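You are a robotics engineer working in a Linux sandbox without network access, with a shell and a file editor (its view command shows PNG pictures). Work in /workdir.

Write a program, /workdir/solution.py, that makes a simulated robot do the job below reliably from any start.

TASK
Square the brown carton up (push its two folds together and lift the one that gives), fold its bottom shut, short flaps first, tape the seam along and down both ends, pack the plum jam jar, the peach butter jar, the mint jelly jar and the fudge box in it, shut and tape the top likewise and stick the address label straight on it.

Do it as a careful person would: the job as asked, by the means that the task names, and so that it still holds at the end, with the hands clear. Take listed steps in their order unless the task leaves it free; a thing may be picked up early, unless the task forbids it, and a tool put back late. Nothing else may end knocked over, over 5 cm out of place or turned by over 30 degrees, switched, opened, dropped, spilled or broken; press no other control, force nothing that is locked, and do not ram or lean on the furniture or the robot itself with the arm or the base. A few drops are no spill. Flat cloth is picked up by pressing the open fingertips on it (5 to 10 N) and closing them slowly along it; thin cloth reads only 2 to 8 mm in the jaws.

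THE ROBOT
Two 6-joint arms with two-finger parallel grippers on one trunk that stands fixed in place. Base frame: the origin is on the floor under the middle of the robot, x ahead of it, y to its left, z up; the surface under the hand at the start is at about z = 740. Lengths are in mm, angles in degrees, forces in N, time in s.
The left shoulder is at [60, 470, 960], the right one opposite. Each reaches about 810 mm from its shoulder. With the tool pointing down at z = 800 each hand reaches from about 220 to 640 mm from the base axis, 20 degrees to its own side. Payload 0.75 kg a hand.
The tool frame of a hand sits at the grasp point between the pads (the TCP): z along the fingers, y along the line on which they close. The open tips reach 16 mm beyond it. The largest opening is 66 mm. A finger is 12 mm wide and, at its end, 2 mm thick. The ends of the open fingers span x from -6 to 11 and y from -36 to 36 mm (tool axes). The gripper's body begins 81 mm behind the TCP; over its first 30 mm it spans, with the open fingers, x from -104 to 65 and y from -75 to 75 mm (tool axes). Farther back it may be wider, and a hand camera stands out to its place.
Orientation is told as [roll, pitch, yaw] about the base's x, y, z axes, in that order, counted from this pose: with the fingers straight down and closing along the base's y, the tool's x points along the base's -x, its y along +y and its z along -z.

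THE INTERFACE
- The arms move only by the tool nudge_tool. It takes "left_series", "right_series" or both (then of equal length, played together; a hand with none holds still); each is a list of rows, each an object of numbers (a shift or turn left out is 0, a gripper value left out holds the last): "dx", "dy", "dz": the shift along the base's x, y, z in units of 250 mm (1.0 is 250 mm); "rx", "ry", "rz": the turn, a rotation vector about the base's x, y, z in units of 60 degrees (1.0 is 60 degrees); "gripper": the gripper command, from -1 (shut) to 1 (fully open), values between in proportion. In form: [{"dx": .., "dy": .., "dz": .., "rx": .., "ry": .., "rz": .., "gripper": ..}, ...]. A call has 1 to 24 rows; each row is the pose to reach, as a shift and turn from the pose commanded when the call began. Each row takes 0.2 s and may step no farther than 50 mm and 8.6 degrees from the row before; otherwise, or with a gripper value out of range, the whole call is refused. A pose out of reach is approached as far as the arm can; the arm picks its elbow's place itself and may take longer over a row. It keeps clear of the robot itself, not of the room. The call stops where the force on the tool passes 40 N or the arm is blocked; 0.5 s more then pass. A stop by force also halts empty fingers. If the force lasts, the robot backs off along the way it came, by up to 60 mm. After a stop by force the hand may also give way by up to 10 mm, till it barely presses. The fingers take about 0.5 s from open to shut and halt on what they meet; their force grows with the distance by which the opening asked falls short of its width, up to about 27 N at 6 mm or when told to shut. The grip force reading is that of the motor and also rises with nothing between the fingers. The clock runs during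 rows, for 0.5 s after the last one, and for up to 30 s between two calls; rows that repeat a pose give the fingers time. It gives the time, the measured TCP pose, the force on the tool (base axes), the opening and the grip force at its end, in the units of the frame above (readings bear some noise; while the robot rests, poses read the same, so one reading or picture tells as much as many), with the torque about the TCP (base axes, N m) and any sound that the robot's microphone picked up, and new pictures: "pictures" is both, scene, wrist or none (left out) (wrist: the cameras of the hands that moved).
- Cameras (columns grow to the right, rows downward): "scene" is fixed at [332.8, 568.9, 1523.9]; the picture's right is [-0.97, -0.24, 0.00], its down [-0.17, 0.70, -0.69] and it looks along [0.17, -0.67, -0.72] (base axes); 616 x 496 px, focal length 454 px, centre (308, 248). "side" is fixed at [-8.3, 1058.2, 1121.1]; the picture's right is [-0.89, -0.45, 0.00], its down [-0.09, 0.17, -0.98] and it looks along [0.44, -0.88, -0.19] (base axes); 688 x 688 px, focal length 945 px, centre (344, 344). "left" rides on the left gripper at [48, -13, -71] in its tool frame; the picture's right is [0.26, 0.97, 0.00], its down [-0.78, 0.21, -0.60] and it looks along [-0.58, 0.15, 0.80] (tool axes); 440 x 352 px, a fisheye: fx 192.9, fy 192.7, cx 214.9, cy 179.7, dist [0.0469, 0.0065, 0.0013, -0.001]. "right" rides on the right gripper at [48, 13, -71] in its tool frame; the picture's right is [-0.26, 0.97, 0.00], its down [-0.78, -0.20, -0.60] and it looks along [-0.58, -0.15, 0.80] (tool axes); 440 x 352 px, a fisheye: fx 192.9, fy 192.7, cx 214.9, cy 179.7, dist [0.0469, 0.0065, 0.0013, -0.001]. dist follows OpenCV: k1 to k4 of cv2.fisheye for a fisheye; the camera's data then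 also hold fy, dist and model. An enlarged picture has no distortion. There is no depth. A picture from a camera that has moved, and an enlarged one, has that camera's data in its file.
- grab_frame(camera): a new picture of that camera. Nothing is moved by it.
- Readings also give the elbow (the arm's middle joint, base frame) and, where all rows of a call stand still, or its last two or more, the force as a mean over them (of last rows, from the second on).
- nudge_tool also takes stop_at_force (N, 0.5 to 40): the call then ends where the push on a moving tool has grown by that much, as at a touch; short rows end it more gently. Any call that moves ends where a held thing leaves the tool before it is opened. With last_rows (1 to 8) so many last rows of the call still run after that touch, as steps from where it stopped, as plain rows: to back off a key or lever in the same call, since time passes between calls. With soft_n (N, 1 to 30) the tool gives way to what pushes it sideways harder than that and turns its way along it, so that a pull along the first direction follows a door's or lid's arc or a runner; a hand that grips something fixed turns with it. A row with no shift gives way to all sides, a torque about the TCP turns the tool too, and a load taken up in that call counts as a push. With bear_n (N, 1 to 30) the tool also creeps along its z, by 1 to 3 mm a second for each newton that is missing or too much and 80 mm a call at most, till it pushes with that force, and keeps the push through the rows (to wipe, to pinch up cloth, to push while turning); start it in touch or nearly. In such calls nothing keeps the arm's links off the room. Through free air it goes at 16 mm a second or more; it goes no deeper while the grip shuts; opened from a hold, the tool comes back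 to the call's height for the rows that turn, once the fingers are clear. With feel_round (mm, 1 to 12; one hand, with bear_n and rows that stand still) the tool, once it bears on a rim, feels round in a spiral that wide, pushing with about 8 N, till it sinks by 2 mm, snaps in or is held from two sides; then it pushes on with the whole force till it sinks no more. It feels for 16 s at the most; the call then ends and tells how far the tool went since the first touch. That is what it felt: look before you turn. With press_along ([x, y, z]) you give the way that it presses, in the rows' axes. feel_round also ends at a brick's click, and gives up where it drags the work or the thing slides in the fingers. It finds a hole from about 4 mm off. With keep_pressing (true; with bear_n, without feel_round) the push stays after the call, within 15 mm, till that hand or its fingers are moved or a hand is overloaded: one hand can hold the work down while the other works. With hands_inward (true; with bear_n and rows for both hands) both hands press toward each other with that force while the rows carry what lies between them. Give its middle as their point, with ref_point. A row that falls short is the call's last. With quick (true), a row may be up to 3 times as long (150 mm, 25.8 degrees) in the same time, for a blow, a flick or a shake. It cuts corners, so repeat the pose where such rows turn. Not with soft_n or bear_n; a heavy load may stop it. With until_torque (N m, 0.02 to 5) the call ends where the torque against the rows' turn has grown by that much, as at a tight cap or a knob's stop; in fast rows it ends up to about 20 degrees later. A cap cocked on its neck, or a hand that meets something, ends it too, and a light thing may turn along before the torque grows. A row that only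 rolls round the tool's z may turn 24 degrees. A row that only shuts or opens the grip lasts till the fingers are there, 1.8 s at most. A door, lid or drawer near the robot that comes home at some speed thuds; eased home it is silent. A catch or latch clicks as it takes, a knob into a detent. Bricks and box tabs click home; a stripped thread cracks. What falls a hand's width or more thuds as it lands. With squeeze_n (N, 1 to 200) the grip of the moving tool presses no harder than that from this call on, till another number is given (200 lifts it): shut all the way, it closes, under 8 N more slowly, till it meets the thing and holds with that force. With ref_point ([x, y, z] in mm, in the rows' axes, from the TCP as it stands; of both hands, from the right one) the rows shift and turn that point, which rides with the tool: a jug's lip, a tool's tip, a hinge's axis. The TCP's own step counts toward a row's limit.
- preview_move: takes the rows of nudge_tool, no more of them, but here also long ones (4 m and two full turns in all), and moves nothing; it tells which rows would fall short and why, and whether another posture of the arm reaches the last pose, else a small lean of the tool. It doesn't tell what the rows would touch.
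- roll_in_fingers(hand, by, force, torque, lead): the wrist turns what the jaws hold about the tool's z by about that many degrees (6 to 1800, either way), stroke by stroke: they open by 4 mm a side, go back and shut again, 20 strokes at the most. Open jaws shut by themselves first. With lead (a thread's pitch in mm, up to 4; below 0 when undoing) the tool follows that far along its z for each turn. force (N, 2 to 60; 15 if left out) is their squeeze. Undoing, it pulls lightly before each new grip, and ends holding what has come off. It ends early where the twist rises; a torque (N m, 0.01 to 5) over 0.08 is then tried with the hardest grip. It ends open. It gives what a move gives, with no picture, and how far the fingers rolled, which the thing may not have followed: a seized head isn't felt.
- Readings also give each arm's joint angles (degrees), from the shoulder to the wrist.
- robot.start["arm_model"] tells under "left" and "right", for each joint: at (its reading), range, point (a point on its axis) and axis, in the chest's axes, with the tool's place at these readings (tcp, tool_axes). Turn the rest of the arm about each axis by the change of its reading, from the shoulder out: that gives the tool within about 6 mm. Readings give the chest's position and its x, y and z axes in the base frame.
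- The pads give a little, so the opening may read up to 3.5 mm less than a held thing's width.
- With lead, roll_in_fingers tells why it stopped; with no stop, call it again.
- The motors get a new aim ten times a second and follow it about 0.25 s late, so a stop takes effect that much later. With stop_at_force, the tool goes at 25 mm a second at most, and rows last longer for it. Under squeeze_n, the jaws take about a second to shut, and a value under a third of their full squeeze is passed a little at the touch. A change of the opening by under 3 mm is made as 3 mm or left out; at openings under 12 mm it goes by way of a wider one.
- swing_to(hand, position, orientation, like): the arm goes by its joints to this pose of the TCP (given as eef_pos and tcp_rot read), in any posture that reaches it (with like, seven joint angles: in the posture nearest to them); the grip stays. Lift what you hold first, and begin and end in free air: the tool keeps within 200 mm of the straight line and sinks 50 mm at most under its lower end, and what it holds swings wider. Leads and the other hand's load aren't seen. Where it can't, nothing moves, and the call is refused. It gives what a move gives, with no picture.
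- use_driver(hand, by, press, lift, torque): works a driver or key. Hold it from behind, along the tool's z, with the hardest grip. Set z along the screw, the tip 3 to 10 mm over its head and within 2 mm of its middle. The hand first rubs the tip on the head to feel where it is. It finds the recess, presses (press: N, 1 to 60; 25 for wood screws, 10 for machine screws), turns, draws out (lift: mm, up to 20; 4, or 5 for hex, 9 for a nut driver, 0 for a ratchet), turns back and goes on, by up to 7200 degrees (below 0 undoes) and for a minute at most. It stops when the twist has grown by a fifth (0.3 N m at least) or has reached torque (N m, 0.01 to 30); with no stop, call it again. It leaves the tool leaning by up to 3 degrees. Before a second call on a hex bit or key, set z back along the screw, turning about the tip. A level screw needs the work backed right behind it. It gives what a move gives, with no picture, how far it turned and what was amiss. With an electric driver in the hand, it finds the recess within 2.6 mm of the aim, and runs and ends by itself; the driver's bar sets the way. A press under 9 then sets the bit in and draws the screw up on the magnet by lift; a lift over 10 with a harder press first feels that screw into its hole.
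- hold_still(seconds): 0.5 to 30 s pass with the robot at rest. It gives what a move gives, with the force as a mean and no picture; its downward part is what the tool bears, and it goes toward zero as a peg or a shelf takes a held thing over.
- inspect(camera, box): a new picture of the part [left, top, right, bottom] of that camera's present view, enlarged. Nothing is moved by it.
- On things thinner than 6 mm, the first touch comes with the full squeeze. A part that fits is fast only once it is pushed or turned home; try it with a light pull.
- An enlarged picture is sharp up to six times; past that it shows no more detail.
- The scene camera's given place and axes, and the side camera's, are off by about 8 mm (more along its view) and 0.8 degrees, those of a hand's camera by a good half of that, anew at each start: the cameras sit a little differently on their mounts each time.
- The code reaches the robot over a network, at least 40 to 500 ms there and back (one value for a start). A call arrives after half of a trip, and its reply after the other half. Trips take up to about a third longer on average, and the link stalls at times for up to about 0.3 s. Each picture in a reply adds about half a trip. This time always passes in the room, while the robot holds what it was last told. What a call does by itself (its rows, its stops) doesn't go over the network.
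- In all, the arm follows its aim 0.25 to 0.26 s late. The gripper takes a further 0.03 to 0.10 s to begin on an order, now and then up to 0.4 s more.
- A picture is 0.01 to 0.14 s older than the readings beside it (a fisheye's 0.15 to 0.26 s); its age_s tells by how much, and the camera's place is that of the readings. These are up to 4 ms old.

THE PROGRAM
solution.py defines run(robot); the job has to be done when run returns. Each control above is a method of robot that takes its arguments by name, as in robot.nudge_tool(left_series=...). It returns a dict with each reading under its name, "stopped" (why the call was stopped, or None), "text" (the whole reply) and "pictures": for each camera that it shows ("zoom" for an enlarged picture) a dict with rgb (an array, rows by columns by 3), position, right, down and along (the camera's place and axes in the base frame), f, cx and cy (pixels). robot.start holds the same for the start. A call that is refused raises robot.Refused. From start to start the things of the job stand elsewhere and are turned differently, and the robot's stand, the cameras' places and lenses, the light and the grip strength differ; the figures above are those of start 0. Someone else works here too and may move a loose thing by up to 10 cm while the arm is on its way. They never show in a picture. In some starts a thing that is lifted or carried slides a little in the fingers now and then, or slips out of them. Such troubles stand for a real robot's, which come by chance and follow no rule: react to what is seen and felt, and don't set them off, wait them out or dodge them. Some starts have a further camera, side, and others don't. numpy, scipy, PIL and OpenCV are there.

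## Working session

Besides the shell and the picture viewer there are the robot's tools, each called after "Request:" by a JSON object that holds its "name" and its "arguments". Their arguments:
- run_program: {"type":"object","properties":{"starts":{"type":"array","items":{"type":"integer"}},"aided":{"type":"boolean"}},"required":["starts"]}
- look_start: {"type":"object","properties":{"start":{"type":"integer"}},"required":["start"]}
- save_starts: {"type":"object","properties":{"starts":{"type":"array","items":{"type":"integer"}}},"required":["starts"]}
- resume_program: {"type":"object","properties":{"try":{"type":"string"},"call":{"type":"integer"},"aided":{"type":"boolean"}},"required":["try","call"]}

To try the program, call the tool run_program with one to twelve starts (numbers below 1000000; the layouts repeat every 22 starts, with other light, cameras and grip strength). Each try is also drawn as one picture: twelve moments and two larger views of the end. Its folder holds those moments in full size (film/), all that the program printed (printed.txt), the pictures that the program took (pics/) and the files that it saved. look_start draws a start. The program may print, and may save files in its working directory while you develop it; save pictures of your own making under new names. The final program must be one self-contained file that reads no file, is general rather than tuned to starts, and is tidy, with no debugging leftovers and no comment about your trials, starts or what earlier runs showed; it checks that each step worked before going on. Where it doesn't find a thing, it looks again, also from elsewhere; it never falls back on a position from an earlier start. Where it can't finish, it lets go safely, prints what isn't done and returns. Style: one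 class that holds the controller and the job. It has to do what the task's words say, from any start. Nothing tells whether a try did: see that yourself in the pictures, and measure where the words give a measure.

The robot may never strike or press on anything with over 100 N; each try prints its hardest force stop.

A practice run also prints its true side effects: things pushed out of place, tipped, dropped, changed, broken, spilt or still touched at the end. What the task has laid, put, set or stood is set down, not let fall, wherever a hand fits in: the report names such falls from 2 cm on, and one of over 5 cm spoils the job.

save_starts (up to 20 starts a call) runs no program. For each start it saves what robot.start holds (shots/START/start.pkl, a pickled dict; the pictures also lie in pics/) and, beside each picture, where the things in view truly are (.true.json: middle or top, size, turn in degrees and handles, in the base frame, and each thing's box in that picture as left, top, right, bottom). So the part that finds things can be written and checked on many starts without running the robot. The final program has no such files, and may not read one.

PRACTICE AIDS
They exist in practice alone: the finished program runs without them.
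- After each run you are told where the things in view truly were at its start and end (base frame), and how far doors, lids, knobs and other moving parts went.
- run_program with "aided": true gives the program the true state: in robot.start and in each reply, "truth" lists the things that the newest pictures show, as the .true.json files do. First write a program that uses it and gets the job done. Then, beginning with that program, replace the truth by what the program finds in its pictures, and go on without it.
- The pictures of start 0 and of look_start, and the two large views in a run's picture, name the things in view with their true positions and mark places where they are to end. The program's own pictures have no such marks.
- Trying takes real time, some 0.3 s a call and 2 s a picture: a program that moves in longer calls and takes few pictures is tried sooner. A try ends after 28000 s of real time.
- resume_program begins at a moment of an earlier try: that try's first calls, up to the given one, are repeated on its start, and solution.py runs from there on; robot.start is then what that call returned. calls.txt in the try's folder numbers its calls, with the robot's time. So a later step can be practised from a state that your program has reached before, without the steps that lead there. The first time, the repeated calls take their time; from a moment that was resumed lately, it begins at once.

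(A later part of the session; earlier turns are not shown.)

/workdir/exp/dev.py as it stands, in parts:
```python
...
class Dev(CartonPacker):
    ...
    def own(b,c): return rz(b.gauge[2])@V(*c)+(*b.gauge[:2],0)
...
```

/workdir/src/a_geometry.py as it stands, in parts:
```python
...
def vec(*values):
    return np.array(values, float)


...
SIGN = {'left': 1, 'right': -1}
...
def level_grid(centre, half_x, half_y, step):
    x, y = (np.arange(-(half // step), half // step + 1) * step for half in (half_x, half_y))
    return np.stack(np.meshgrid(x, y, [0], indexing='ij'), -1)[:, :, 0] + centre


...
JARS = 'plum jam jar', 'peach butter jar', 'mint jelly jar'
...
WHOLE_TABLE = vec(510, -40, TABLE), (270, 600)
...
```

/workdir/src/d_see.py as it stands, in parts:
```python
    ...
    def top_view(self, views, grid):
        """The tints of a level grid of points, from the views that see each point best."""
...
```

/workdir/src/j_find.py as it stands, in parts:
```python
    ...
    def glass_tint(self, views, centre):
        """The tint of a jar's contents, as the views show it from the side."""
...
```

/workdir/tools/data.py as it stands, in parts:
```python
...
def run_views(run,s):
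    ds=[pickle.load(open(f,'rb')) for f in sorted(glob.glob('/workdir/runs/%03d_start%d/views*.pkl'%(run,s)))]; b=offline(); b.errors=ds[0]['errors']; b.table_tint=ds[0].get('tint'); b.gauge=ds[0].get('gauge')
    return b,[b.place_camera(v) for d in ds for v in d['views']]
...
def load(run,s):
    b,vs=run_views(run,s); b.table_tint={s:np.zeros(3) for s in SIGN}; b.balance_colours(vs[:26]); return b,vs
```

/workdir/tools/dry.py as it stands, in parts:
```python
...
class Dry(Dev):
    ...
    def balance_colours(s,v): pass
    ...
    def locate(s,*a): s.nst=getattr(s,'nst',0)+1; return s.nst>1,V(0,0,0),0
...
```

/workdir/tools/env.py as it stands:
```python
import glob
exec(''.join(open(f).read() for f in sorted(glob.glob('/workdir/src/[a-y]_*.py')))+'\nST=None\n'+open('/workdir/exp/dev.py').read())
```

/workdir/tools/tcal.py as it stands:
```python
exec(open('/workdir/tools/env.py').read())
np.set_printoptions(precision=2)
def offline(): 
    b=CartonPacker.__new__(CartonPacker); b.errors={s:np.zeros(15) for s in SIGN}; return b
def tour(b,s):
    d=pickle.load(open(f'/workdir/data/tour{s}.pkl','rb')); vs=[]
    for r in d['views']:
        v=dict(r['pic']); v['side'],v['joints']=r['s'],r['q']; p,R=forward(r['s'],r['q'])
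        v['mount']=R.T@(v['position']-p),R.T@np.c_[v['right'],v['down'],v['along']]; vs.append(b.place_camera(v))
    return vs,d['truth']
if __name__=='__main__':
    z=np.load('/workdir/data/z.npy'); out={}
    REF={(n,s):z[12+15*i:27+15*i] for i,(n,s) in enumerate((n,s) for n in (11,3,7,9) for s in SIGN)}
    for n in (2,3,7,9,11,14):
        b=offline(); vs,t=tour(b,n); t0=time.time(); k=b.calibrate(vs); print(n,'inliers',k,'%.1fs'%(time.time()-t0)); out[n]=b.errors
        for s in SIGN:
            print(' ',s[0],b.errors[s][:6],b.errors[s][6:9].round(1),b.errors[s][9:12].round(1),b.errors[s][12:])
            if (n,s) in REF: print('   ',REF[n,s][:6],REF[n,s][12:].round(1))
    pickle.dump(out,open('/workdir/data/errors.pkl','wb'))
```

Request:
{"name": "run_program", "arguments": {"starts": [110,111,112,113,114,115,116,117,118,119,120,121], "aided": true}}

```text
start 110: the program ran to its end; ended at 107 s after 86 calls; force stops 0; side effects: none; picture: runs/085_start110/film.png
truly, at the start (base frame, mm): brown carton middle [447.0, 60.0, 742.0], turned -79.0 degrees; plum jam jar middle [674.0, 227.0, 773.0], turned -86.0 degrees; brown carton inside top [406.0, 53.0, 816.0], turned -79.0 degrees; peach butter jar middle [618.0, 63.0, 773.0], turned -141.0 degrees; mint jelly jar middle [595.0, -428.0, 773.0], turned 21.0 degrees; fudge box middle [455.0, -438.0, 760.0], turned -142.0 degrees; address label middle [457.0, 285.0, 815.0], turned -54.0 degrees; red tape gun middle [439.0, -263.0, 769.0], turned 6.0 degrees; brown carton left bottom flap middle [362.0, 72.0, 748.0], turned to 0.0 degrees (shut 90.0, open 0.0); brown carton front bottom flap middle [363.0, 44.0, 742.0], turned to 0.0 degrees (shut 90.0, open 0.0);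 brown carton left wall middle [442.0, 88.0, 748.0], turned to 2.0 degrees (shut 90.0, open 0.0); brown carton back bottom flap middle [391.0, -98.0, 751.0], turned to 0.0 degrees (shut 90.0, open 0.0); brown carton back wall middle [474.0, -82.0, 751.0], turned to 178.0 degrees (shut 90.0, open 0.0); label feeder middle [479.0, 301.0, 777.0], turned -54.0 degrees; brown carton left top flap middle [522.0, 103.0, 748.0], turned to 0.0 degrees (shut 90.0, open 0.0); brown carton front top flap middle [531.0, 76.0, 742.0], turned to 0.0 degrees (shut 90.0, open 0.0)
truly, at the end (base frame, mm): brown carton middle [447.0, 60.0, 742.0], turned -79.0 degrees; plum jam jar middle [674.0, 227.0, 773.0], turned -86.0 degrees; brown carton inside top [406.0, 53.0, 816.0], turned -79.0 degrees; peach butter jar middle [618.0, 63.0, 773.0], turned -141.0 degrees; mint jelly jar middle [595.0, -428.0, 773.0], turned 21.0 degrees; fudge box middle [455.0, -438.0, 760.0], turned -142.0 degrees; address label middle [457.0, 285.0, 815.0], turned -54.0 degrees; label feeder middle [479.0, 301.0, 777.0], turned -54.0 degrees; red tape gun middle [439.0, -263.0, 769.0], turned 6.0 degrees
truly, parts that move: brown carton left bottom flap turns from 90 (shut) to 0 (open) degrees: 0 at the start, 0 to 0 on the way, 0 at the end; brown carton front bottom flap turns from 90 (shut) to 0 (open) degrees: 0 at the start, 0 to 0 on the way, 0 at the end; brown carton left wall turns from 90 (shut) to 0 (open) degrees: 2 at the start, 2 to 2 on the way, 2 at the end; brown carton back bottom flap turns from 90 (shut) to 0 (open) degrees: 0 at the start, 0 to 0 on the way, 0 at the end; brown carton back wall turns from 90 (shut) to 0 (open) degrees: 178 at the start, 178 to 178 on the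 way, 178 at the end; brown carton left top flap turns from 90 (shut) to 0 (open) degrees: 0 at the start, 0 to 0 on the way, 0 at the end; brown carton front top flap turns from 90 (shut) to 0 (open) degrees: 0 at the start, 0 to 0 on the way, 0 at the end; brown carton back top flap turns from 90 (shut) to 0 (open) degrees: 0 at the start, 0 to 0 on the way, 0 at the end
through survey 107

start 111: the program ran to its end; ended at 123 s after 86 calls; force stops 0; side effects: none; picture: runs/085_start111/film.png
truly, at the start (base frame, mm): brown carton middle [465.0, 32.0, 742.0], turned -90.0 degrees; plum jam jar middle [465.0, 185.0, 773.0], turned -122.0 degrees; brown carton inside top [423.0, 32.0, 816.0], turned -90.0 degrees; peach butter jar middle [686.0, 249.0, 773.0], turned 137.0 degrees; mint jelly jar middle [575.0, -487.0, 773.0], turned 116.0 degrees; fudge box middle [468.0, -491.0, 760.0], turned -56.0 degrees; address label middle [415.0, 330.0, 815.0], turned -90.0 degrees; brown carton back bottom flap middle [380.0, -112.0, 751.0], turned to 0.0 degrees (shut 90.0, open 0.0); brown carton back wall middle [465.0, -112.0, 751.0], turned to 178.0 degrees (shut 90.0, open 0.0); brown carton left bottom flap middle [384.0, 60.0, 748.0], turned to 0.0 degrees (shut 90.0, open 0.0); brown carton front bottom flap middle [380.0, 32.0, 742.0], turned to 0.0 degrees (shut 90.0, open 0.0); label feeder middle [441.0, 330.0, 777.0], turned -90.0 degrees; brown carton left wall middle [465.0, 60.0, 748.0], turned to 2.0 degrees (shut 90.0, open 0.0); red tape gun middle [489.0, -313.0, 769.0], turned 6.0 degrees; brown carton back top flap middle [550.0, -112.0, 751.0], turned to 0.0 degrees (shut 90.0, open 0.0); brown carton left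 top flap middle [546.0, 60.0, 748.0], turned to 0.0 degrees (shut 90.0, open 0.0)
truly, at the end (base frame, mm): brown carton middle [465.0, 32.0, 742.0], turned -90.0 degrees; plum jam jar middle [465.0, 185.0, 773.0], turned -122.0 degrees; brown carton inside top [423.0, 32.0, 816.0], turned -90.0 degrees; peach butter jar middle [686.0, 249.0, 773.0], turned 137.0 degrees; mint jelly jar middle [575.0, -487.0, 773.0], turned 116.0 degrees; fudge box middle [468.0, -491.0, 760.0], turned -56.0 degrees; address label middle [415.0, 330.0, 815.0], turned -90.0 degrees; label feeder middle [441.0, 330.0, 777.0], turned -90.0 degrees; red tape gun middle [489.0, -313.0, 769.0], turned 6.0 degrees
truly, parts that move: brown carton back bottom flap turns from 90 (shut) to 0 (open) degrees: 0 at the start, 0 to 0 on the way, 0 at the end; brown carton back wall turns from 90 (shut) to 0 (open) degrees: 178 at the start, 178 to 178 on the way, 178 at the end; brown carton left bottom flap turns from 90 (shut) to 0 (open) degrees: 0 at the start, 0 to 0 on the way, 0 at the end; brown carton front bottom flap turns from 90 (shut) to 0 (open) degrees: 0 at the start, 0 to 0 on the way, 0 at the end; brown carton left wall turns from 90 (shut) to 0 (open) degrees: 2 at the start, 2 to 2 on the way, 2 at the end; brown carton back top flap turns from 90 (shut) to 0 (open) degrees: 0 at the start, 0 to 0 on the way, 0 at the end; brown carton left top flap turns from 90 (shut) to 0 (open) degrees: 0 at the start, 0 to 0 on the way, 0 at the end; brown carton front top flap turns from 90 (shut) to 0 (open) degrees: 0 at the start, 0 to 0 on the way, 0 at the end
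through survey 122

start 112: the program ran to its end; ended at 111 s after 86 calls; force stops 0; side effects: none; picture: runs/085_start112/film.png
truly, at the start (base frame, mm): brown carton middle [465.0, 82.0, 742.0], turned -90.0 degrees; plum jam jar middle [665.0, 209.0, 773.0], turned -21.0 degrees; brown carton inside top [423.0, 82.0, 816.0], turned -90.0 degrees; peach butter jar middle [664.0, 446.0, 773.0], turned -117.0 degrees; mint jelly jar middle [583.0, -393.0, 773.0], turned -55.0 degrees; fudge box middle [712.0, -365.0, 760.0], turned 94.0 degrees; address label middle [415.0, 380.0, 815.0], turned -90.0 degrees; label feeder middle [441.0, 380.0, 777.0], turned -90.0 degrees; brown carton left bottom flap middle [384.0, 110.0, 748.0], turned to 0.0 degrees (shut 90.0, open 0.0); brown carton left wall middle [465.0, 110.0, 748.0], turned to 2.0 degrees (shut 90.0, open 0.0); brown carton front bottom flap middle [380.0, 82.0, 742.0], turned to 0.0 degrees (shut 90.0, open 0.0); brown carton left top flap middle [546.0, 110.0, 748.0], turned to 0.0 degrees (shut 90.0, open 0.0); brown carton back bottom flap middle [380.0, -62.0, 751.0], turned to 0.0 degrees (shut 90.0, open 0.0); brown carton right bottom flap middle [384.0, -90.0, 744.0], turned to -0.0 degrees (shut 90.0, open 0.0); brown carton front top flap middle [550.0, 82.0, 742.0], turned to 0.0 degrees (shut 90.0, open 0.0); brown carton back wall middle [465.0, -62.0, 751.0], turned to 178.0 degrees (shut 90.0, open 0.0)
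truly, at the end (base frame, mm): brown carton middle [465.0, 82.0, 742.0], turned -90.0 degrees; plum jam jar middle [665.0, 209.0, 773.0], turned -21.0 degrees; brown carton inside top [423.0, 82.0, 816.0], turned -90.0 degrees; peach butter jar middle [664.0, 446.0, 773.0], turned -117.0 degrees; mint jelly jar middle [583.0, -393.0, 773.0], turned -55.0 degrees; fudge box middle [712.0, -365.0, 760.0], turned 94.0 degrees; address label middle [415.0, 380.0, 815.0], turned -90.0 degrees; label feeder middle [441.0, 380.0, 777.0], turned -90.0 degrees; red tape gun middle [489.0, -263.0, 769.0], turned 6.0 degrees
truly, parts that move: brown carton left bottom flap turns from 90 (shut) to 0 (open) degrees: 0 at the start, 0 to 0 on the way, 0 at the end; brown carton left wall turns from 90 (shut) to 0 (open) degrees: 2 at the start, 2 to 2 on the way, 2 at the end; brown carton front bottom flap turns from 90 (shut) to 0 (open) degrees: 0 at the start, 0 to 0 on the way, 0 at the end; brown carton left top flap turns from 90 (shut) to 0 (open) degrees: 0 at the start, 0 to 0 on the way, 0 at the end; brown carton back bottom flap turns from 90 (shut) to 0 (open) degrees: 0 at the start, 0 to 0 on the way, 0 at the end; brown carton right bottom flap turns from 90 (shut) to 0 (open) degrees: -0 at the start, -0 to -0 on the way, -0 at the end; brown carton front top flap turns from 90 (shut) to 0 (open) degrees: 0 at the start, 0 to 0 on the way, 0 at the end; brown carton back wall turns from 90 (shut) to 0 (open) degrees: 178 at the start, 178 to 178 on the way, 178 at the end
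through survey 111

start 113: the program ran to its end; ended at 120 s after 86 calls; force stops 0; side effects: none; picture: runs/085_start113/film.png
truly, at the start (base frame, mm): brown carton middle [419.0, 161.0, 742.0], turned -101.0 degrees; plum jam jar middle [563.0, 370.0, 773.0], turned 15.0 degrees; brown carton inside top [378.0, 169.0, 816.0], turned -101.0 degrees; peach butter jar middle [584.0, 476.0, 773.0], turned -104.0 degrees; mint jelly jar middle [501.0, -444.0, 773.0], turned -145.0 degrees; fudge box middle [684.0, -348.0, 760.0], turned -18.0 degrees; address label middle [407.0, 449.0, 815.0], turned -56.0 degrees; brown carton back wall middle [392.0, 19.0, 751.0], turned to 178.0 degrees (shut 90.0, open 0.0); brown carton back bottom flap middle [309.0, 35.0, 751.0], turned to 0.0 degrees (shut 90.0, open 0.0); brown carton back top flap middle [476.0, 3.0, 751.0], turned to 0.0 degrees (shut 90.0, open 0.0); red tape gun middle [439.0, -213.0, 769.0], turned 6.0 degrees; brown carton left bottom flap middle [345.0, 204.0, 748.0], turned to 0.0 degrees (shut 90.0, open 0.0); label feeder middle [428.0, 463.0, 777.0], turned -56.0 degrees; brown carton left wall middle [424.0, 189.0, 748.0], turned to 2.0 degrees (shut 90.0, open 0.0); brown carton front bottom flap middle [336.0, 177.0, 742.0], turned to 0.0 degrees (shut 90.0, open 0.0); brown carton front top flap middle [503.0, 146.0, 742.0], turned to 0.0 degrees (shut 90.0, open 0.0)
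truly, at the end (base frame, mm): brown carton middle [419.0, 161.0, 742.0], turned -101.0 degrees; plum jam jar middle [563.0, 370.0, 773.0], turned 15.0 degrees; brown carton inside top [378.0, 169.0, 816.0], turned -101.0 degrees; peach butter jar middle [584.0, 476.0, 773.0], turned -104.0 degrees; mint jelly jar middle [501.0, -444.0, 773.0], turned -145.0 degrees; fudge box middle [684.0, -348.0, 760.0], turned -18.0 degrees; address label middle [407.0, 449.0, 815.0], turned -56.0 degrees; label feeder middle [428.0, 463.0, 777.0], turned -56.0 degrees; red tape gun middle [439.0, -213.0, 769.0], turned 6.0 degrees; brown carton left bottom flap middle [345.0, 204.0, 748.0], turned to 0.0 degrees (shut 90.0, open 0.0); brown carton left wall middle [424.0, 189.0, 748.0], turned to 2.0 degrees (shut 90.0, open 0.0); brown carton front bottom flap middle [336.0, 177.0, 742.0], turned to 0.0 degrees (shut 90.0, open 0.0); brown carton left top flap middle [504.0, 173.0, 748.0], turned to 0.0 degrees (shut 90.0, open 0.0)
truly, parts that move: brown carton back wall turns from 90 (shut) to 0 (open) degrees: 178 at the start, 178 to 178 on the way, 178 at the end; brown carton back bottom flap turns from 90 (shut) to 0 (open) degrees: 0 at the start, 0 to 0 on the way, 0 at the end; brown carton back top flap turns from 90 (shut) to 0 (open) degrees: 0 at the start, 0 to 0 on the way, 0 at the end; brown carton left bottom flap turns from 90 (shut) to 0 (open) degrees: 0 at the start, 0 to 0 on the way, 0 at the end; brown carton left wall turns from 90 (shut) to 0 (open) degrees: 2 at the start, 2 to 2 on the way, 2 at the end; brown carton front bottom flap turns from 90 (shut) to 0 (open) degrees: 0 at the start, 0 to 0 on the way, 0 at the end; brown carton front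 top flap turns from 90 (shut) to 0 (open) degrees: 0 at the start, 0 to 0 on the way, 0 at the end; brown carton left top flap turns from 90 (shut) to 0 (open) degrees: 0 at the start, 0 to 0 on the way, 0 at the end
through survey 120

start 114: the program ran to its end; ended at 95 s after 86 calls; force stops 0; side effects: none; picture: runs/085_start114/film.png
truly, at the start (base frame, mm): brown carton middle [409.0, -12.0, 742.0], turned -74.0 degrees; plum jam jar middle [569.0, 288.0, 773.0], turned 84.0 degrees; brown carton inside top [369.0, -24.0, 816.0], turned -74.0 degrees; peach butter jar middle [689.0, 328.0, 773.0], turned 153.0 degrees; mint jelly jar middle [727.0, -484.0, 773.0], turned -175.0 degrees; fudge box middle [336.0, -528.0, 760.0], turned -174.0 degrees; address label middle [395.0, 330.0, 815.0], turned -128.0 degrees; brown carton back bottom flap middle [368.0, -175.0, 751.0], turned to 0.0 degrees (shut 90.0, open 0.0); brown carton front bottom flap middle [328.0, -36.0, 742.0], turned to 0.0 degrees (shut 90.0, open 0.0); brown carton left bottom flap middle [324.0, -8.0, 748.0], turned to 0.0 degrees (shut 90.0, open 0.0); brown carton back wall middle [450.0, -151.0, 751.0], turned to 178.0 degrees (shut 90.0, open 0.0); brown carton left wall middle [402.0, 15.0, 748.0], turned to 2.0 degrees (shut 90.0, open 0.0); brown carton back top flap middle [531.0, -127.0, 751.0], turned to 0.0 degrees (shut 90.0, open 0.0); brown carton left top flap middle [480.0, 37.0, 748.0], turned to 0.0 degrees (shut 90.0, open 0.0); brown carton front top flap middle [491.0, 12.0, 742.0], turned to 0.0 degrees (shut 90.0, open 0.0); brown carton right top flap middle [535.0, -155.0, 744.0], turned to -0.0 degrees (shut 90.0, open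 0.0)
truly, at the end (base frame, mm): brown carton middle [409.0, -12.0, 742.0], turned -74.0 degrees; plum jam jar middle [569.0, 288.0, 773.0], turned 84.0 degrees; brown carton inside top [369.0, -24.0, 816.0], turned -74.0 degrees; peach butter jar middle [689.0, 328.0, 773.0], turned 153.0 degrees; mint jelly jar middle [727.0, -484.0, 773.0], turned -175.0 degrees; fudge box middle [336.0, -528.0, 760.0], turned -174.0 degrees; address label middle [395.0, 330.0, 815.0], turned -128.0 degrees; red tape gun middle [439.0, -363.0, 769.0], turned 6.0 degrees; label feeder middle [415.0, 314.0, 777.0], turned -128.0 degrees; brown carton right bottom flap middle [379.0, -200.0, 744.0], turned to -0.0 degrees (shut 90.0, open 0.0); brown carton back bottom flap middle [368.0, -175.0, 751.0], turned to 0.0 degrees (shut 90.0, open 0.0); brown carton right wall middle [457.0, -178.0, 744.0], turned to 2.0 degrees (shut 90.0, open 0.0); brown carton back wall middle [450.0, -151.0, 751.0], turned to 178.0 degrees (shut 90.0, open 0.0)
truly, parts that move: brown carton back bottom flap turns from 90 (shut) to 0 (open) degrees: 0 at the start, 0 to 0 on the way, 0 at the end; brown carton front bottom flap turns from 90 (shut) to 0 (open) degrees: 0 at the start, 0 to 0 on the way, 0 at the end; brown carton left bottom flap turns from 90 (shut) to 0 (open) degrees: 0 at the start, 0 to 0 on the way, 0 at the end; brown carton back wall turns from 90 (shut) to 0 (open) degrees: 178 at the start, 178 to 178 on the way, 178 at the end; brown carton left wall turns from 90 (shut) to 0 (open) degrees: 2 at the start, 2 to 2 on the way, 2 at the end; brown carton back top flap turns from 90 (shut) to 0 (open) degrees: 0 at the start, 0 to 0 on the way, 0 at the end; brown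 carton left top flap turns from 90 (shut) to 0 (open) degrees: 0 at the start, 0 to 0 on the way, 0 at the end; brown carton front top flap turns from 90 (shut) to 0 (open) degrees: 0 at the start, 0 to 0 on the way, 0 at the end
through survey 95

start 115: the program ran to its end; ended at 127 s after 86 calls; force stops 0; side effects: none; picture: runs/085_start115/film.png
truly, at the start (base frame, mm): brown carton middle [465.0, 182.0, 742.0], turned -90.0 degrees; plum jam jar middle [648.0, 325.0, 773.0], turned -102.0 degrees; brown carton inside top [423.0, 182.0, 816.0], turned -90.0 degrees; peach butter jar middle [493.0, 345.0, 773.0], turned -11.0 degrees; mint jelly jar middle [650.0, -309.0, 773.0], turned -155.0 degrees; fudge box middle [527.0, -335.0, 760.0], turned -108.0 degrees; address label middle [415.0, 480.0, 815.0], turned -90.0 degrees; brown carton left bottom flap middle [384.0, 210.0, 748.0], turned to 0.0 degrees (shut 90.0, open 0.0); brown carton left wall middle [465.0, 210.0, 748.0], turned to 2.0 degrees (shut 90.0, open 0.0); label feeder middle [441.0, 480.0, 777.0], turned -90.0 degrees; brown carton front bottom flap middle [380.0, 182.0, 742.0], turned to 0.0 degrees (shut 90.0, open 0.0); brown carton back bottom flap middle [380.0, 38.0, 751.0], turned to 0.0 degrees (shut 90.0, open 0.0); brown carton left top flap middle [546.0, 210.0, 748.0], turned to 0.0 degrees (shut 90.0, open 0.0); brown carton front top flap middle [550.0, 182.0, 742.0], turned to 0.0 degrees (shut 90.0, open 0.0); brown carton back wall middle [465.0, 38.0, 751.0], turned to 178.0 degrees (shut 90.0, open 0.0); red tape gun middle [489.0, -163.0, 769.0], turned 6.0 degrees
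truly, at the end (base frame, mm): brown carton middle [465.0, 182.0, 742.0], turned -90.0 degrees; plum jam jar middle [648.0, 325.0, 773.0], turned -102.0 degrees; brown carton inside top [423.0, 182.0, 816.0], turned -90.0 degrees; peach butter jar middle [493.0, 345.0, 773.0], turned -11.0 degrees; mint jelly jar middle [650.0, -309.0, 773.0], turned -155.0 degrees; fudge box middle [527.0, -335.0, 760.0], turned -108.0 degrees; address label middle [415.0, 480.0, 815.0], turned -90.0 degrees; label feeder middle [441.0, 480.0, 777.0], turned -90.0 degrees; brown carton left bottom flap middle [384.0, 210.0, 748.0], turned to 0.0 degrees (shut 90.0, open 0.0); brown carton left wall middle [465.0, 210.0, 748.0], turned to 2.0 degrees (shut 90.0, open 0.0); brown carton left top flap middle [546.0, 210.0, 748.0], turned to 0.0 degrees (shut 90.0, open 0.0); brown carton front bottom flap middle [380.0, 182.0, 742.0], turned to 0.0 degrees (shut 90.0, open 0.0); red tape gun middle [489.0, -163.0, 769.0], turned 6.0 degrees
truly, parts that move: brown carton left bottom flap turns from 90 (shut) to 0 (open) degrees: 0 at the start, 0 to 0 on the way, 0 at the end; brown carton left wall turns from 90 (shut) to 0 (open) degrees: 2 at the start, 2 to 2 on the way, 2 at the end; brown carton front bottom flap turns from 90 (shut) to 0 (open) degrees: 0 at the start, 0 to 0 on the way, 0 at the end; brown carton back bottom flap turns from 90 (shut) to 0 (open) degrees: 0 at the start, 0 to 0 on the way, 0 at the end; brown carton left top flap turns from 90 (shut) to 0 (open) degrees: 0 at the start, 0 to 0 on the way, 0 at the end; brown carton front top flap turns from 90 (shut) to 0 (open) degrees: 0 at the start, 0 to 0 on the way, 0 at the end; brown carton back wall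 turns from 90 (shut) to 0 (open) degrees: 178 at the start, 178 to 178 on the way, 178 at the end; brown carton back top flap turns from 90 (shut) to 0 (open) degrees: 0 at the start, 0 to 0 on the way, 0 at the end
through survey 126

start 116: the program ran to its end; ended at 92 s after 86 calls; force stops 0; side effects: none; picture: runs/085_start116/film.png
truly, at the start (base frame, mm): brown carton middle [415.0, 132.0, 742.0], turned -90.0 degrees; plum jam jar middle [279.0, 447.0, 773.0], turned -25.0 degrees; brown carton inside top [373.0, 132.0, 816.0], turned -90.0 degrees; peach butter jar middle [630.0, 157.0, 773.0], turned 79.0 degrees; mint jelly jar middle [593.0, -56.0, 773.0], turned 69.0 degrees; fudge box middle [501.0, -423.0, 760.0], turned -166.0 degrees; address label middle [365.0, 430.0, 815.0], turned -90.0 degrees; label feeder middle [391.0, 430.0, 777.0], turned -90.0 degrees; brown carton left wall middle [415.0, 160.0, 748.0], turned to 2.0 degrees (shut 90.0, open 0.0); brown carton left bottom flap middle [334.0, 160.0, 748.0], turned to 0.0 degrees (shut 90.0, open 0.0); brown carton left top flap middle [496.0, 160.0, 748.0], turned to 0.0 degrees (shut 90.0, open 0.0); brown carton front bottom flap middle [330.0, 132.0, 742.0], turned to 0.0 degrees (shut 90.0, open 0.0); brown carton front top flap middle [500.0, 132.0, 742.0], turned to 0.0 degrees (shut 90.0, open 0.0); brown carton back wall middle [415.0, -12.0, 751.0], turned to 178.0 degrees (shut 90.0, open 0.0); brown carton back bottom flap middle [330.0, -12.0, 751.0], turned to 0.0 degrees (shut 90.0, open 0.0); brown carton back top flap middle [500.0, -12.0, 751.0], turned to 0.0 degrees (shut 90.0, open 0.0)
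truly, at the end (base frame, mm): brown carton middle [415.0, 132.0, 742.0], turned -90.0 degrees; plum jam jar middle [279.0, 447.0, 773.0], turned -25.0 degrees; brown carton inside top [373.0, 132.0, 816.0], turned -90.0 degrees; peach butter jar middle [630.0, 157.0, 773.0], turned 79.0 degrees; mint jelly jar middle [593.0, -56.0, 773.0], turned 69.0 degrees; fudge box middle [501.0, -423.0, 760.0], turned -166.0 degrees; address label middle [365.0, 430.0, 815.0], turned -90.0 degrees; label feeder middle [391.0, 430.0, 777.0], turned -90.0 degrees; red tape gun middle [439.0, -213.0, 769.0], turned 6.0 degrees; brown carton left wall middle [415.0, 160.0, 748.0], turned to 2.0 degrees (shut 90.0, open 0.0)
truly, parts that move: brown carton left wall turns from 90 (shut) to 0 (open) degrees: 2 at the start, 2 to 2 on the way, 2 at the end; brown carton left bottom flap turns from 90 (shut) to 0 (open) degrees: 0 at the start, 0 to 0 on the way, 0 at the end; brown carton left top flap turns from 90 (shut) to 0 (open) degrees: 0 at the start, 0 to 0 on the way, 0 at the end; brown carton front bottom flap turns from 90 (shut) to 0 (open) degrees: 0 at the start, 0 to 0 on the way, 0 at the end; brown carton front top flap turns from 90 (shut) to 0 (open) degrees: 0 at the start, 0 to 0 on the way, 0 at the end; brown carton back wall turns from 90 (shut) to 0 (open) degrees: 178 at the start, 178 to 178 on the way, 178 at the end; brown carton back bottom flap turns from 90 (shut) to 0 (open) degrees: 0 at the start, 0 to 0 on the way, 0 at the end; brown carton back top flap turns from 90 (shut) to 0 (open) degrees: 0 at the start, 0 to 0 on the way, 0 at the end
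through survey 92

start 117: the program ran to its end; ended at 111 s after 86 calls; force stops 0; side effects: none; picture: runs/085_start117/film.png
truly, at the start (base frame, mm): brown carton middle [453.0, 36.0, 742.0], turned -100.0 degrees; plum jam jar middle [508.0, 362.0, 773.0], turned -164.0 degrees; brown carton inside top [412.0, 43.0, 816.0], turned -100.0 degrees; peach butter jar middle [283.0, 252.0, 773.0], turned 31.0 degrees; mint jelly jar middle [405.0, -509.0, 773.0], turned -80.0 degrees; fudge box middle [529.0, -451.0, 760.0], turned 39.0 degrees; address label middle [365.0, 330.0, 815.0], turned -90.0 degrees; brown carton back bottom flap middle [344.0, -92.0, 751.0], turned to 0.0 degrees (shut 90.0, open 0.0); brown carton back wall middle [428.0, -107.0, 751.0], turned to 178.0 degrees (shut 90.0, open 0.0); brown carton left bottom flap middle [378.0, 78.0, 748.0], turned to 0.0 degrees (shut 90.0, open 0.0); brown carton front bottom flap middle [370.0, 51.0, 742.0], turned to 0.0 degrees (shut 90.0, open 0.0); brown carton back top flap middle [512.0, -121.0, 751.0], turned to 0.0 degrees (shut 90.0, open 0.0); brown carton left wall middle [458.0, 63.0, 748.0], turned to 2.0 degrees (shut 90.0, open 0.0); label feeder middle [391.0, 330.0, 777.0], turned -90.0 degrees; red tape gun middle [439.0, -313.0, 769.0], turned 6.0 degrees; brown carton front top flap middle [537.0, 21.0, 742.0], turned to 0.0 degrees (shut 90.0, open 0.0)
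truly, at the end (base frame, mm): brown carton middle [453.0, 36.0, 742.0], turned -100.0 degrees; plum jam jar middle [508.0, 362.0, 773.0], turned -164.0 degrees; brown carton inside top [412.0, 43.0, 816.0], turned -100.0 degrees; peach butter jar middle [283.0, 252.0, 773.0], turned 31.0 degrees; mint jelly jar middle [405.0, -509.0, 773.0], turned -80.0 degrees; fudge box middle [529.0, -451.0, 760.0], turned 39.0 degrees; address label middle [365.0, 330.0, 815.0], turned -90.0 degrees; label feeder middle [391.0, 330.0, 777.0], turned -90.0 degrees; red tape gun middle [439.0, -313.0, 769.0], turned 6.0 degrees
truly, parts that move: brown carton back bottom flap turns from 90 (shut) to 0 (open) degrees: 0 at the start, 0 to 0 on the way, 0 at the end; brown carton back wall turns from 90 (shut) to 0 (open) degrees: 178 at the start, 178 to 178 on the way, 178 at the end; brown carton left bottom flap turns from 90 (shut) to 0 (open) degrees: 0 at the start, 0 to 0 on the way, 0 at the end; brown carton front bottom flap turns from 90 (shut) to 0 (open) degrees: 0 at the start, 0 to 0 on the way, 0 at the end; brown carton back top flap turns from 90 (shut) to 0 (open) degrees: 0 at the start, 0 to 0 on the way, 0 at the end; brown carton left wall turns from 90 (shut) to 0 (open) degrees: 2 at the start, 2 to 2 on the way, 2 at the end; brown carton front top flap turns from 90 (shut) to 0 (open) degrees: 0 at the start, 0 to 0 on the way, 0 at the end; brown carton left top flap turns from 90 (shut) to 0 (open) degrees: 0 at the start, 0 to 0 on the way, 0 at the end
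through survey 110

start 118: the program ran to its end; ended at 98 s after 86 calls; force stops 0; side effects: none; picture: runs/085_start118/film.png
truly, at the start (base frame, mm): brown carton middle [386.0, 99.0, 742.0], turned -85.0 degrees; plum jam jar middle [620.0, -123.0, 773.0], turned -42.0 degrees; brown carton inside top [344.0, 95.0, 816.0], turned -85.0 degrees; peach butter jar middle [642.0, 270.0, 773.0], turned 167.0 degrees; mint jelly jar middle [545.0, -446.0, 773.0], turned 100.0 degrees; fudge box middle [741.0, -407.0, 760.0], turned -13.0 degrees; address label middle [432.0, 367.0, 815.0], turned -122.0 degrees; brown carton left bottom flap middle [302.0, 119.0, 748.0], turned to 0.0 degrees (shut 90.0, open 0.0); brown carton left wall middle [383.0, 126.0, 748.0], turned to 2.0 degrees (shut 90.0, open 0.0); brown carton front bottom flap middle [301.0, 91.0, 742.0], turned to 0.0 degrees (shut 90.0, open 0.0); brown carton left top flap middle [464.0, 133.0, 748.0], turned to 0.0 degrees (shut 90.0, open 0.0); brown carton front top flap middle [470.0, 106.0, 742.0], turned to 0.0 degrees (shut 90.0, open 0.0); brown carton back bottom flap middle [314.0, -53.0, 751.0], turned to 0.0 degrees (shut 90.0, open 0.0); brown carton back wall middle [399.0, -46.0, 751.0], turned to 178.0 degrees (shut 90.0, open 0.0); label feeder middle [454.0, 354.0, 777.0], turned -122.0 degrees; brown carton back top flap middle [483.0, -38.0, 751.0], turned to 0.0 degrees (shut 90.0, open 0.0)
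truly, at the end (base frame, mm): brown carton middle [386.0, 99.0, 742.0], turned -85.0 degrees; plum jam jar middle [620.0, -123.0, 773.0], turned -42.0 degrees; brown carton inside top [344.0, 95.0, 816.0], turned -85.0 degrees; peach butter jar middle [642.0, 270.0, 773.0], turned 167.0 degrees; mint jelly jar middle [545.0, -446.0, 773.0], turned 100.0 degrees; fudge box middle [741.0, -407.0, 760.0], turned -13.0 degrees; address label middle [432.0, 367.0, 815.0], turned -122.0 degrees; label feeder middle [454.0, 354.0, 777.0], turned -122.0 degrees; red tape gun middle [439.0, -313.0, 769.0], turned 6.0 degrees
truly, parts that move: brown carton left bottom flap turns from 90 (shut) to 0 (open) degrees: 0 at the start, 0 to 0 on the way, 0 at the end; brown carton left wall turns from 90 (shut) to 0 (open) degrees: 2 at the start, 2 to 2 on the way, 2 at the end; brown carton front bottom flap turns from 90 (shut) to 0 (open) degrees: 0 at the start, 0 to 0 on the way, 0 at the end; brown carton left top flap turns from 90 (shut) to 0 (open) degrees: 0 at the start, 0 to 0 on the way, 0 at the end; brown carton front top flap turns from 90 (shut) to 0 (open) degrees: 0 at the start, 0 to 0 on the way, 0 at the end; brown carton back bottom flap turns from 90 (shut) to 0 (open) degrees: 0 at the start, 0 to 0 on the way, 0 at the end; brown carton back wall turns from 90 (shut) to 0 (open) degrees: 178 at the start, 178 to 178 on the way, 178 at the end; brown carton back top flap turns from 90 (shut) to 0 (open) degrees: 0 at the start, 0 to 0 on the way, 0 at the end
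through survey 98

start 119: the program ran to its end; ended at 101 s after 86 calls; force stops 0; side effects: none; picture: runs/085_start119/film.png
truly, at the start (base frame, mm): brown carton middle [402.0, 13.0, 742.0], turned -82.0 degrees; plum jam jar middle [486.0, 439.0, 773.0], turned 29.0 degrees; brown carton inside top [360.0, 8.0, 816.0], turned -82.0 degrees; peach butter jar middle [504.0, 176.0, 773.0], turned 174.0 degrees; mint jelly jar middle [561.0, -446.0, 773.0], turned -170.0 degrees; fudge box middle [661.0, -170.0, 760.0], turned 172.0 degrees; address label middle [500.0, 290.0, 815.0], turned -65.0 degrees; brown carton back bottom flap middle [337.0, -142.0, 751.0], turned to 0.0 degrees (shut 90.0, open 0.0); brown carton right bottom flap middle [344.0, -169.0, 744.0], turned to -0.0 degrees (shut 90.0, open 0.0); brown carton back wall middle [421.0, -131.0, 751.0], turned to 178.0 degrees (shut 90.0, open 0.0); brown carton right wall middle [425.0, -158.0, 744.0], turned to 2.0 degrees (shut 90.0, open 0.0); brown carton front bottom flap middle [318.0, 2.0, 742.0], turned to 0.0 degrees (shut 90.0, open 0.0); brown carton left bottom flap middle [318.0, 30.0, 748.0], turned to 0.0 degrees (shut 90.0, open 0.0); brown carton left wall middle [398.0, 40.0, 748.0], turned to 2.0 degrees (shut 90.0, open 0.0); brown carton back top flap middle [505.0, -119.0, 751.0], turned to 0.0 degrees (shut 90.0, open 0.0); brown carton right top flap middle [505.0, -147.0, 744.0], turned to -0.0 degrees (shut 90.0, open 0.0)
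truly, at the end (base frame, mm): brown carton middle [402.0, 13.0, 742.0], turned -82.0 degrees; plum jam jar middle [486.0, 439.0, 773.0], turned 29.0 degrees; brown carton inside top [360.0, 8.0, 816.0], turned -82.0 degrees; peach butter jar middle [504.0, 176.0, 773.0], turned 174.0 degrees; mint jelly jar middle [561.0, -446.0, 773.0], turned -170.0 degrees; fudge box middle [661.0, -170.0, 760.0], turned 172.0 degrees; address label middle [500.0, 290.0, 815.0], turned -65.0 degrees; red tape gun middle [439.0, -313.0, 769.0], turned 6.0 degrees; label feeder middle [523.0, 301.0, 777.0], turned -65.0 degrees; brown carton right bottom flap middle [344.0, -169.0, 744.0], turned to -0.0 degrees (shut 90.0, open 0.0); brown carton right wall middle [425.0, -158.0, 744.0], turned to 2.0 degrees (shut 90.0, open 0.0)
truly, parts that move: brown carton back bottom flap turns from 90 (shut) to 0 (open) degrees: 0 at the start, 0 to 0 on the way, 0 at the end; brown carton right bottom flap turns from 90 (shut) to 0 (open) degrees: -0 at the start, -0 to -0 on the way, -0 at the end; brown carton back wall turns from 90 (shut) to 0 (open) degrees: 178 at the start, 178 to 178 on the way, 178 at the end; brown carton right wall turns from 90 (shut) to 0 (open) degrees: 2 at the start, 2 to 2 on the way, 2 at the end; brown carton front bottom flap turns from 90 (shut) to 0 (open) degrees: 0 at the start, 0 to 0 on the way, 0 at the end; brown carton left bottom flap turns from 90 (shut) to 0 (open) degrees: 0 at the start, 0 to 0 on the way, 0 at the end; brown carton left wall turns from 90 (shut) to 0 (open) degrees: 2 at the start, 2 to 2 on the way, 2 at the end; brown carton back top flap turns from 90 (shut) to 0 (open) degrees: 0 at the start, 0 to 0 on the way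, 0 at the end
through survey 101

start 120: the program ran to its end; ended at 94 s after 86 calls; force stops 0; side effects: none; picture: runs/085_start120/film.png
truly, at the start (base frame, mm): brown carton middle [425.0, 117.0, 742.0], turned -95.0 degrees; plum jam jar middle [531.0, 321.0, 773.0], turned 68.0 degrees; brown carton inside top [383.0, 120.0, 816.0], turned -95.0 degrees; peach butter jar middle [379.0, 308.0, 773.0], turned -78.0 degrees; mint jelly jar middle [706.0, -194.0, 773.0], turned -50.0 degrees; fudge box middle [404.0, -459.0, 760.0], turned 36.0 degrees; address label middle [384.0, 447.0, 815.0], turned -103.0 degrees; brown carton back bottom flap middle [329.0, -21.0, 751.0], turned to 0.0 degrees (shut 90.0, open 0.0); brown carton back wall middle [414.0, -28.0, 751.0], turned to 178.0 degrees (shut 90.0, open 0.0); brown carton back top flap middle [498.0, -35.0, 751.0], turned to 0.0 degrees (shut 90.0, open 0.0); brown carton front bottom flap middle [341.0, 124.0, 742.0], turned to 0.0 degrees (shut 90.0, open 0.0); red tape gun middle [439.0, -213.0, 769.0], turned 6.0 degrees; brown carton left bottom flap middle [347.0, 151.0, 748.0], turned to 0.0 degrees (shut 90.0, open 0.0); brown carton left wall middle [428.0, 144.0, 748.0], turned to 2.0 degrees (shut 90.0, open 0.0); brown carton front top flap middle [510.0, 110.0, 742.0], turned to 0.0 degrees (shut 90.0, open 0.0); brown carton left top flap middle [509.0, 138.0, 748.0], turned to 0.0 degrees (shut 90.0, open 0.0)
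truly, at the end (base frame, mm): brown carton middle [425.0, 117.0, 742.0], turned -95.0 degrees; plum jam jar middle [531.0, 321.0, 773.0], turned 68.0 degrees; brown carton inside top [383.0, 120.0, 816.0], turned -95.0 degrees; peach butter jar middle [379.0, 308.0, 773.0], turned -78.0 degrees; mint jelly jar middle [706.0, -194.0, 773.0], turned -50.0 degrees; fudge box middle [404.0, -459.0, 760.0], turned 36.0 degrees; address label middle [384.0, 447.0, 815.0], turned -103.0 degrees; label feeder middle [409.0, 441.0, 777.0], turned -103.0 degrees; red tape gun middle [439.0, -213.0, 769.0], turned 6.0 degrees
truly, parts that move: brown carton back bottom flap turns from 90 (shut) to 0 (open) degrees: 0 at the start, 0 to 0 on the way, 0 at the end; brown carton back wall turns from 90 (shut) to 0 (open) degrees: 178 at the start, 178 to 178 on the way, 178 at the end; brown carton back top flap turns from 90 (shut) to 0 (open) degrees: 0 at the start, 0 to 0 on the way, 0 at the end; brown carton front bottom flap turns from 90 (shut) to 0 (open) degrees: 0 at the start, 0 to 0 on the way, 0 at the end; brown carton left bottom flap turns from 90 (shut) to 0 (open) degrees: 0 at the start, 0 to 0 on the way, 0 at the end; brown carton left wall turns from 90 (shut) to 0 (open) degrees: 2 at the start, 2 to 2 on the way, 2 at the end; brown carton front top flap turns from 90 (shut) to 0 (open) degrees: 0 at the start, 0 to 0 on the way, 0 at the end; brown carton left top flap turns from 90 (shut) to 0 (open) degrees: 0 at the start, 0 to 0 on the way, 0 at the end
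through survey 94

start 121: the program ran to its end; ended at 94 s after 86 calls; force stops 0; side effects: none; picture: runs/085_start121/film.png
truly, at the start (base frame, mm): brown carton middle [384.0, 72.0, 742.0], turned -79.0 degrees; plum jam jar middle [597.0, 365.0, 773.0], turned -34.0 degrees; brown carton inside top [343.0, 65.0, 816.0], turned -79.0 degrees; peach butter jar middle [431.0, 476.0, 773.0], turned -103.0 degrees; mint jelly jar middle [459.0, -510.0, 773.0], turned 74.0 degrees; fudge box middle [681.0, -314.0, 760.0], turned 71.0 degrees; address label middle [359.0, 278.0, 815.0], turned -85.0 degrees; brown carton back bottom flap middle [327.0, -86.0, 751.0], turned to 0.0 degrees (shut 90.0, open 0.0); brown carton right bottom flap middle [336.0, -112.0, 744.0], turned to -0.0 degrees (shut 90.0, open 0.0); brown carton back wall middle [411.0, -70.0, 751.0], turned to 178.0 degrees (shut 90.0, open 0.0); brown carton back top flap middle [494.0, -54.0, 751.0], turned to 0.0 degrees (shut 90.0, open 0.0); brown carton front bottom flap middle [301.0, 57.0, 742.0], turned to 0.0 degrees (shut 90.0, open 0.0); label feeder middle [385.0, 280.0, 777.0], turned -85.0 degrees; brown carton left bottom flap middle [299.0, 85.0, 748.0], turned to 0.0 degrees (shut 90.0, open 0.0); brown carton left wall middle [379.0, 100.0, 748.0], turned to 2.0 degrees (shut 90.0, open 0.0); brown carton front top flap middle [468.0, 88.0, 742.0], turned to 0.0 degrees (shut 90.0, open 0.0)
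truly, at the end (base frame, mm): brown carton middle [384.0, 72.0, 742.0], turned -79.0 degrees; plum jam jar middle [597.0, 365.0, 773.0], turned -34.0 degrees; brown carton inside top [343.0, 65.0, 816.0], turned -79.0 degrees; peach butter jar middle [431.0, 476.0, 773.0], turned -103.0 degrees; mint jelly jar middle [459.0, -510.0, 773.0], turned 74.0 degrees; fudge box middle [681.0, -314.0, 760.0], turned 71.0 degrees; address label middle [359.0, 278.0, 815.0], turned -85.0 degrees; red tape gun middle [439.0, -313.0, 769.0], turned 6.0 degrees; label feeder middle [385.0, 280.0, 777.0], turned -85.0 degrees
truly, parts that move: brown carton back bottom flap turns from 90 (shut) to 0 (open) degrees: 0 at the start, 0 to 0 on the way, 0 at the end; brown carton right bottom flap turns from 90 (shut) to 0 (open) degrees: -0 at the start, -0 to -0 on the way, -0 at the end; brown carton back wall turns from 90 (shut) to 0 (open) degrees: 178 at the start, 178 to 178 on the way, 178 at the end; brown carton back top flap turns from 90 (shut) to 0 (open) degrees: 0 at the start, 0 to 0 on the way, 0 at the end; brown carton front bottom flap turns from 90 (shut) to 0 (open) degrees: 0 at the start, 0 to 0 on the way, 0 at the end; brown carton left bottom flap turns from 90 (shut) to 0 (open) degrees: 0 at the start, 0 to 0 on the way, 0 at the end; brown carton left wall turns from 90 (shut) to 0 (open) degrees: 2 at the start, 2 to 2 on the way, 2 at the end; brown carton front top flap turns from 90 (shut) to 0 (open) degrees: 0 at the start, 0 to 0 on the way, 0 at the end
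through survey 94
```

```bash
cd /workdir && cat >> tools/data.py <<'E'
def surveys(first=79):
    for f in sorted(glob.glob('/workdir/runs/*/views.pkl')):
        r,s=map(int,f.split('/')[3].split('_start'))
        if r<first: continue
        b,al=run_views(r,s); vs=[v for v in al if v['step']=='survey' and v['by'] in('tour','survey')][:28 if r>=84 else 26]
        t={}
        for v in vs: t.update(v['truth'])
        if len(vs)<20 or not all(j in t for j in JARS): continue
        b.table_tint={k:np.zeros(3) for k in SIGN}; b.balance_colours(vs)
        if b.gauge is None: b.gauge=vec(0,0,0)
        yield (r,s),b,vs,t,al
E
cat > /tmp/a.py <<'E'
exec(open('tools/env.py').read()); exec(open('tools/data.py').read())
out=[]; ims=[]
for key,b,vs,t,al in surveys():
    lids=[]
    for _ in range(8): lids.append(b.locate(JARS[0],vs,*WHOLE_TABLE,[0],[l[1] for l in lids]))
    row=[]
    for fit,c,_ in lids:
        n=[j for j in JARS if math.dist(Dev.own(b,t[j]['centre'])[:2],c[:2])<16]
        out.append((key,n[0] if n else None,fit,c))
    print(key,' '.join('%s%.2f'%((o[1] or '-')[:2],o[2]) for o in out[-8:]),flush=True)
pickle.dump(out,open('data/lids.pkl','wb'))
E
time python3 /tmp/a.py
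```

```text
(79, 0) pl0.59 mi0.58 pe0.56 -0.44 -0.44 -0.34 -0.33 -0.32
(79, 11) mi0.69 pl0.59 -0.52 pe0.52 -0.36 -0.35 -0.34 -0.31
(79, 12) pl0.59 pe0.59 mi0.55 -0.34 -0.33 -0.31 -0.28 -0.28
(79, 3) mi0.68 pl0.62 pe0.58 -0.46 -0.34 -0.33 -0.29 -0.29
(79, 5) pl0.58 mi0.56 pe0.55 -0.36 -0.33 -0.32 -0.32 -0.29
(79, 7) mi0.73 pe0.67 pl0.63 -0.50 -0.38 -0.33 -0.33 -0.30
(79, 9) pl0.64 mi0.62 pe0.58 -0.53 -0.34 -0.31 -0.32 -0.30
(81, 10) pl0.64 mi0.59 pe0.60 -0.41 -0.42 -0.32 -0.31 -0.37
(81, 11) mi0.69 pl0.59 -0.52 pe0.51 -0.36 -0.35 -0.32 -0.30
(81, 13) pl0.64 pe0.59 mi0.56 -0.49 -0.35 -0.32 -0.29 -0.29
(81, 14) pe0.58 pl0.57 mi0.56 -0.45 -0.42 -0.40 -0.34 -0.34
(81, 15) mi0.68 pl0.58 pe0.58 -0.47 -0.31 -0.31 -0.29 -0.30
(81, 18) pl0.62 mi0.61 pe0.58 -0.34 -0.52 -0.33 -0.31 -0.30
(81, 3) mi0.68 pl0.62 pe0.58 -0.47 -0.34 -0.33 -0.29 -0.29
(81, 6) pe0.60 mi0.60 -0.49 pl0.40 -0.39 -0.35 -0.32 -0.31
(84, 50) mi0.58 pe0.56 -0.49 -0.42 pl0.36 -0.32 -0.32 -0.30
(84, 52) mi0.66 pl0.63 pe0.59 -0.49 -0.35 -0.33 -0.33 -0.33
(84, 56) pl0.59 pe0.57 mi0.54 -0.34 -0.34 -0.31 -0.32 -0.30
(84, 62) pl0.61 mi0.61 pe0.56 -0.33 -0.33 -0.32 -0.31 -0.30
(85, 110) pl0.60 pe0.58 mi0.59 -0.46 -0.44 -0.34 -0.34 -0.33
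(85, 111) mi0.59 pl0.58 pe0.54 -0.36 -0.35 -0.35 -0.30 -0.29
(85, 112) mi0.61 pl0.58 pe0.52 -0.50 -0.35 -0.32 -0.30 -0.30
(85, 113) mi0.67 pl0.59 pe0.55 -0.46 -0.36 -0.35 -0.35 -0.32
(85, 114) pl0.61 pe0.53 mi0.51 -0.48 -0.41 -0.41 -0.34 -0.34
(85, 115) mi0.58 pl0.56 pe0.50 -0.36 -0.33 -0.33 -0.32 -0.31
(85, 116) mi0.60 pe0.58 -0.49 pl0.49 -0.38 -0.34 -0.33 -0.31
(85, 117) mi0.71 pl0.61 -0.47 pe0.45 -0.37 -0.36 -0.32 -0.33
(85, 118) pl0.62 mi0.62 pe0.53 -0.49 -0.32 -0.31 -0.29 -0.30
(85, 119) mi0.61 pl0.58 -0.53 pe0.50 -0.37 -0.35 -0.32 -0.32
(85, 120) pl0.62 mi0.59 pe0.51 -0.43 -0.41 -0.35 -0.34 -0.36
(85, 121) mi0.70 pl0.59 pe0.58 -0.52 -0.35 -0.30 -0.30 -0.29
real	2m17.594s
user	2m20.727s
sys	0m2.442s
```

```bash
cd /workdir && cat > /tmp/a.py <<'E'
exec(open('tools/env.py').read()); exec(open('tools/data.py').read())
L=pickle.load(open('data/lids.pkl','rb')); out=[]
for key,b,vs,t,al in surveys():
    for k,n,fit,c in L:
        if k!=key: continue
        g=level_grid(c,40,40,1.); top=b.top_view(vs,g)
        ang=np.radians(np.arange(0,360,10))[:,None]; r=np.arange(0,41,1.)[None]
        P=c+np.dstack([r*np.cos(ang),r*np.sin(ang),0*r*ang]); pol=b.top_view(vs,P)
        out.append((key,n,fit,c,top,pol,b.glass_tint(vs,c)))
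pickle.dump(out,open('data/lids2.pkl','wb'))
E
python3 /tmp/a.py; cat > /tmp/b.py <<'E'
import pickle,numpy as np,cv2
from PIL import Image
np.set_printoptions(precision=2,suppress=True,linewidth=170)
O=pickle.load(open('data/lids2.pkl','rb'))
def feats(o):
    p=o[5]
    return np.r_[o[2],p[:,5:23].mean((0,1)),np.percentile(p[:,5:22,2],10),np.sqrt(p[:,8:23].var(0).sum(1)).mean(),np.percentile(np.linalg.norm(p[:,20:23].mean(1)-p[:,29:33].mean(1),axis=1),15),o[6]]
for name in ('plum','peac','mint',None):
    F=np.array([feats(o) for o in O if (o[1] or 'x')[:4]==name or name is None and not o[1] and o[2]>.38])
    print(name,len(F)); print(np.percentile(F,(0,10,50,90,100),axis=0))
E
python3 /tmp/b.py
```

```text
plum 31
[[ 0.36 -0.06 -0.01  0.19 -0.08  0.04  0.11  0.12  0.04 -1.14]
 [ 0.56 -0.03  0.    0.21  0.04  0.05  0.13  0.13  0.19 -1.06]
 [ 0.59  0.04  0.02  0.27  0.12  0.07  0.18  0.18  0.3  -0.93]
 [ 0.63  0.09  0.03  0.33  0.18  0.11  0.22  0.26  0.36 -0.76]
 [ 0.64  0.14  0.04  0.36  0.19  0.3   0.36  0.35  0.41 -0.47]]
peac 31
[[ 0.45 -0.01 -0.04  0.1   0.02  0.04  0.16  0.73  0.02 -0.7 ]
 [ 0.51  0.01 -0.03  0.2   0.07  0.05  0.2   0.87  0.02 -0.65]
 [ 0.57  0.08 -0.02  0.29  0.16  0.07  0.24  0.96  0.07 -0.6 ]
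 [ 0.59  0.14 -0.    0.38  0.23  0.11  0.35  1.05  0.11 -0.4 ]
 [ 0.67  0.15  0.02  0.49  0.34  0.22  0.57  1.13  0.12 -0.24]]
mint 31
[[ 0.51  0.01 -0.09  0.25  0.08  0.04  0.15  0.04 -0.83 -0.85]
 [ 0.56  0.08 -0.08  0.28  0.09  0.05  0.19  0.05 -0.79 -0.75]
 [ 0.61  0.12 -0.07  0.34  0.18  0.1   0.26  0.08 -0.65 -0.63]
 [ 0.69  0.14 -0.06  0.37  0.23  0.13  0.35  0.12 -0.51 -0.47]
 [ 0.73  0.14 -0.04  0.48  0.3   0.14  0.44  0.13 -0.43 -0.28]]
None 36
[[ 0.38 -0.04 -0.04 -0.29 -0.6   0.07  0.03 -0.04 -0.01 -0.69]
 [ 0.41  0.16  0.04 -0.28 -0.57  0.15  0.05  0.17  0.   -0.67]
 [ 0.47  0.3   0.05 -0.25 -0.52  0.18  0.08  0.38  0.01 -0.64]
 [ 0.52  0.33  0.1   0.19 -0.09  0.24  0.14  0.4   0.1  -0.07]
 [ 0.53  0.34  0.11  0.26  0.12  0.33  0.16  0.46  0.27  0.18]]
```

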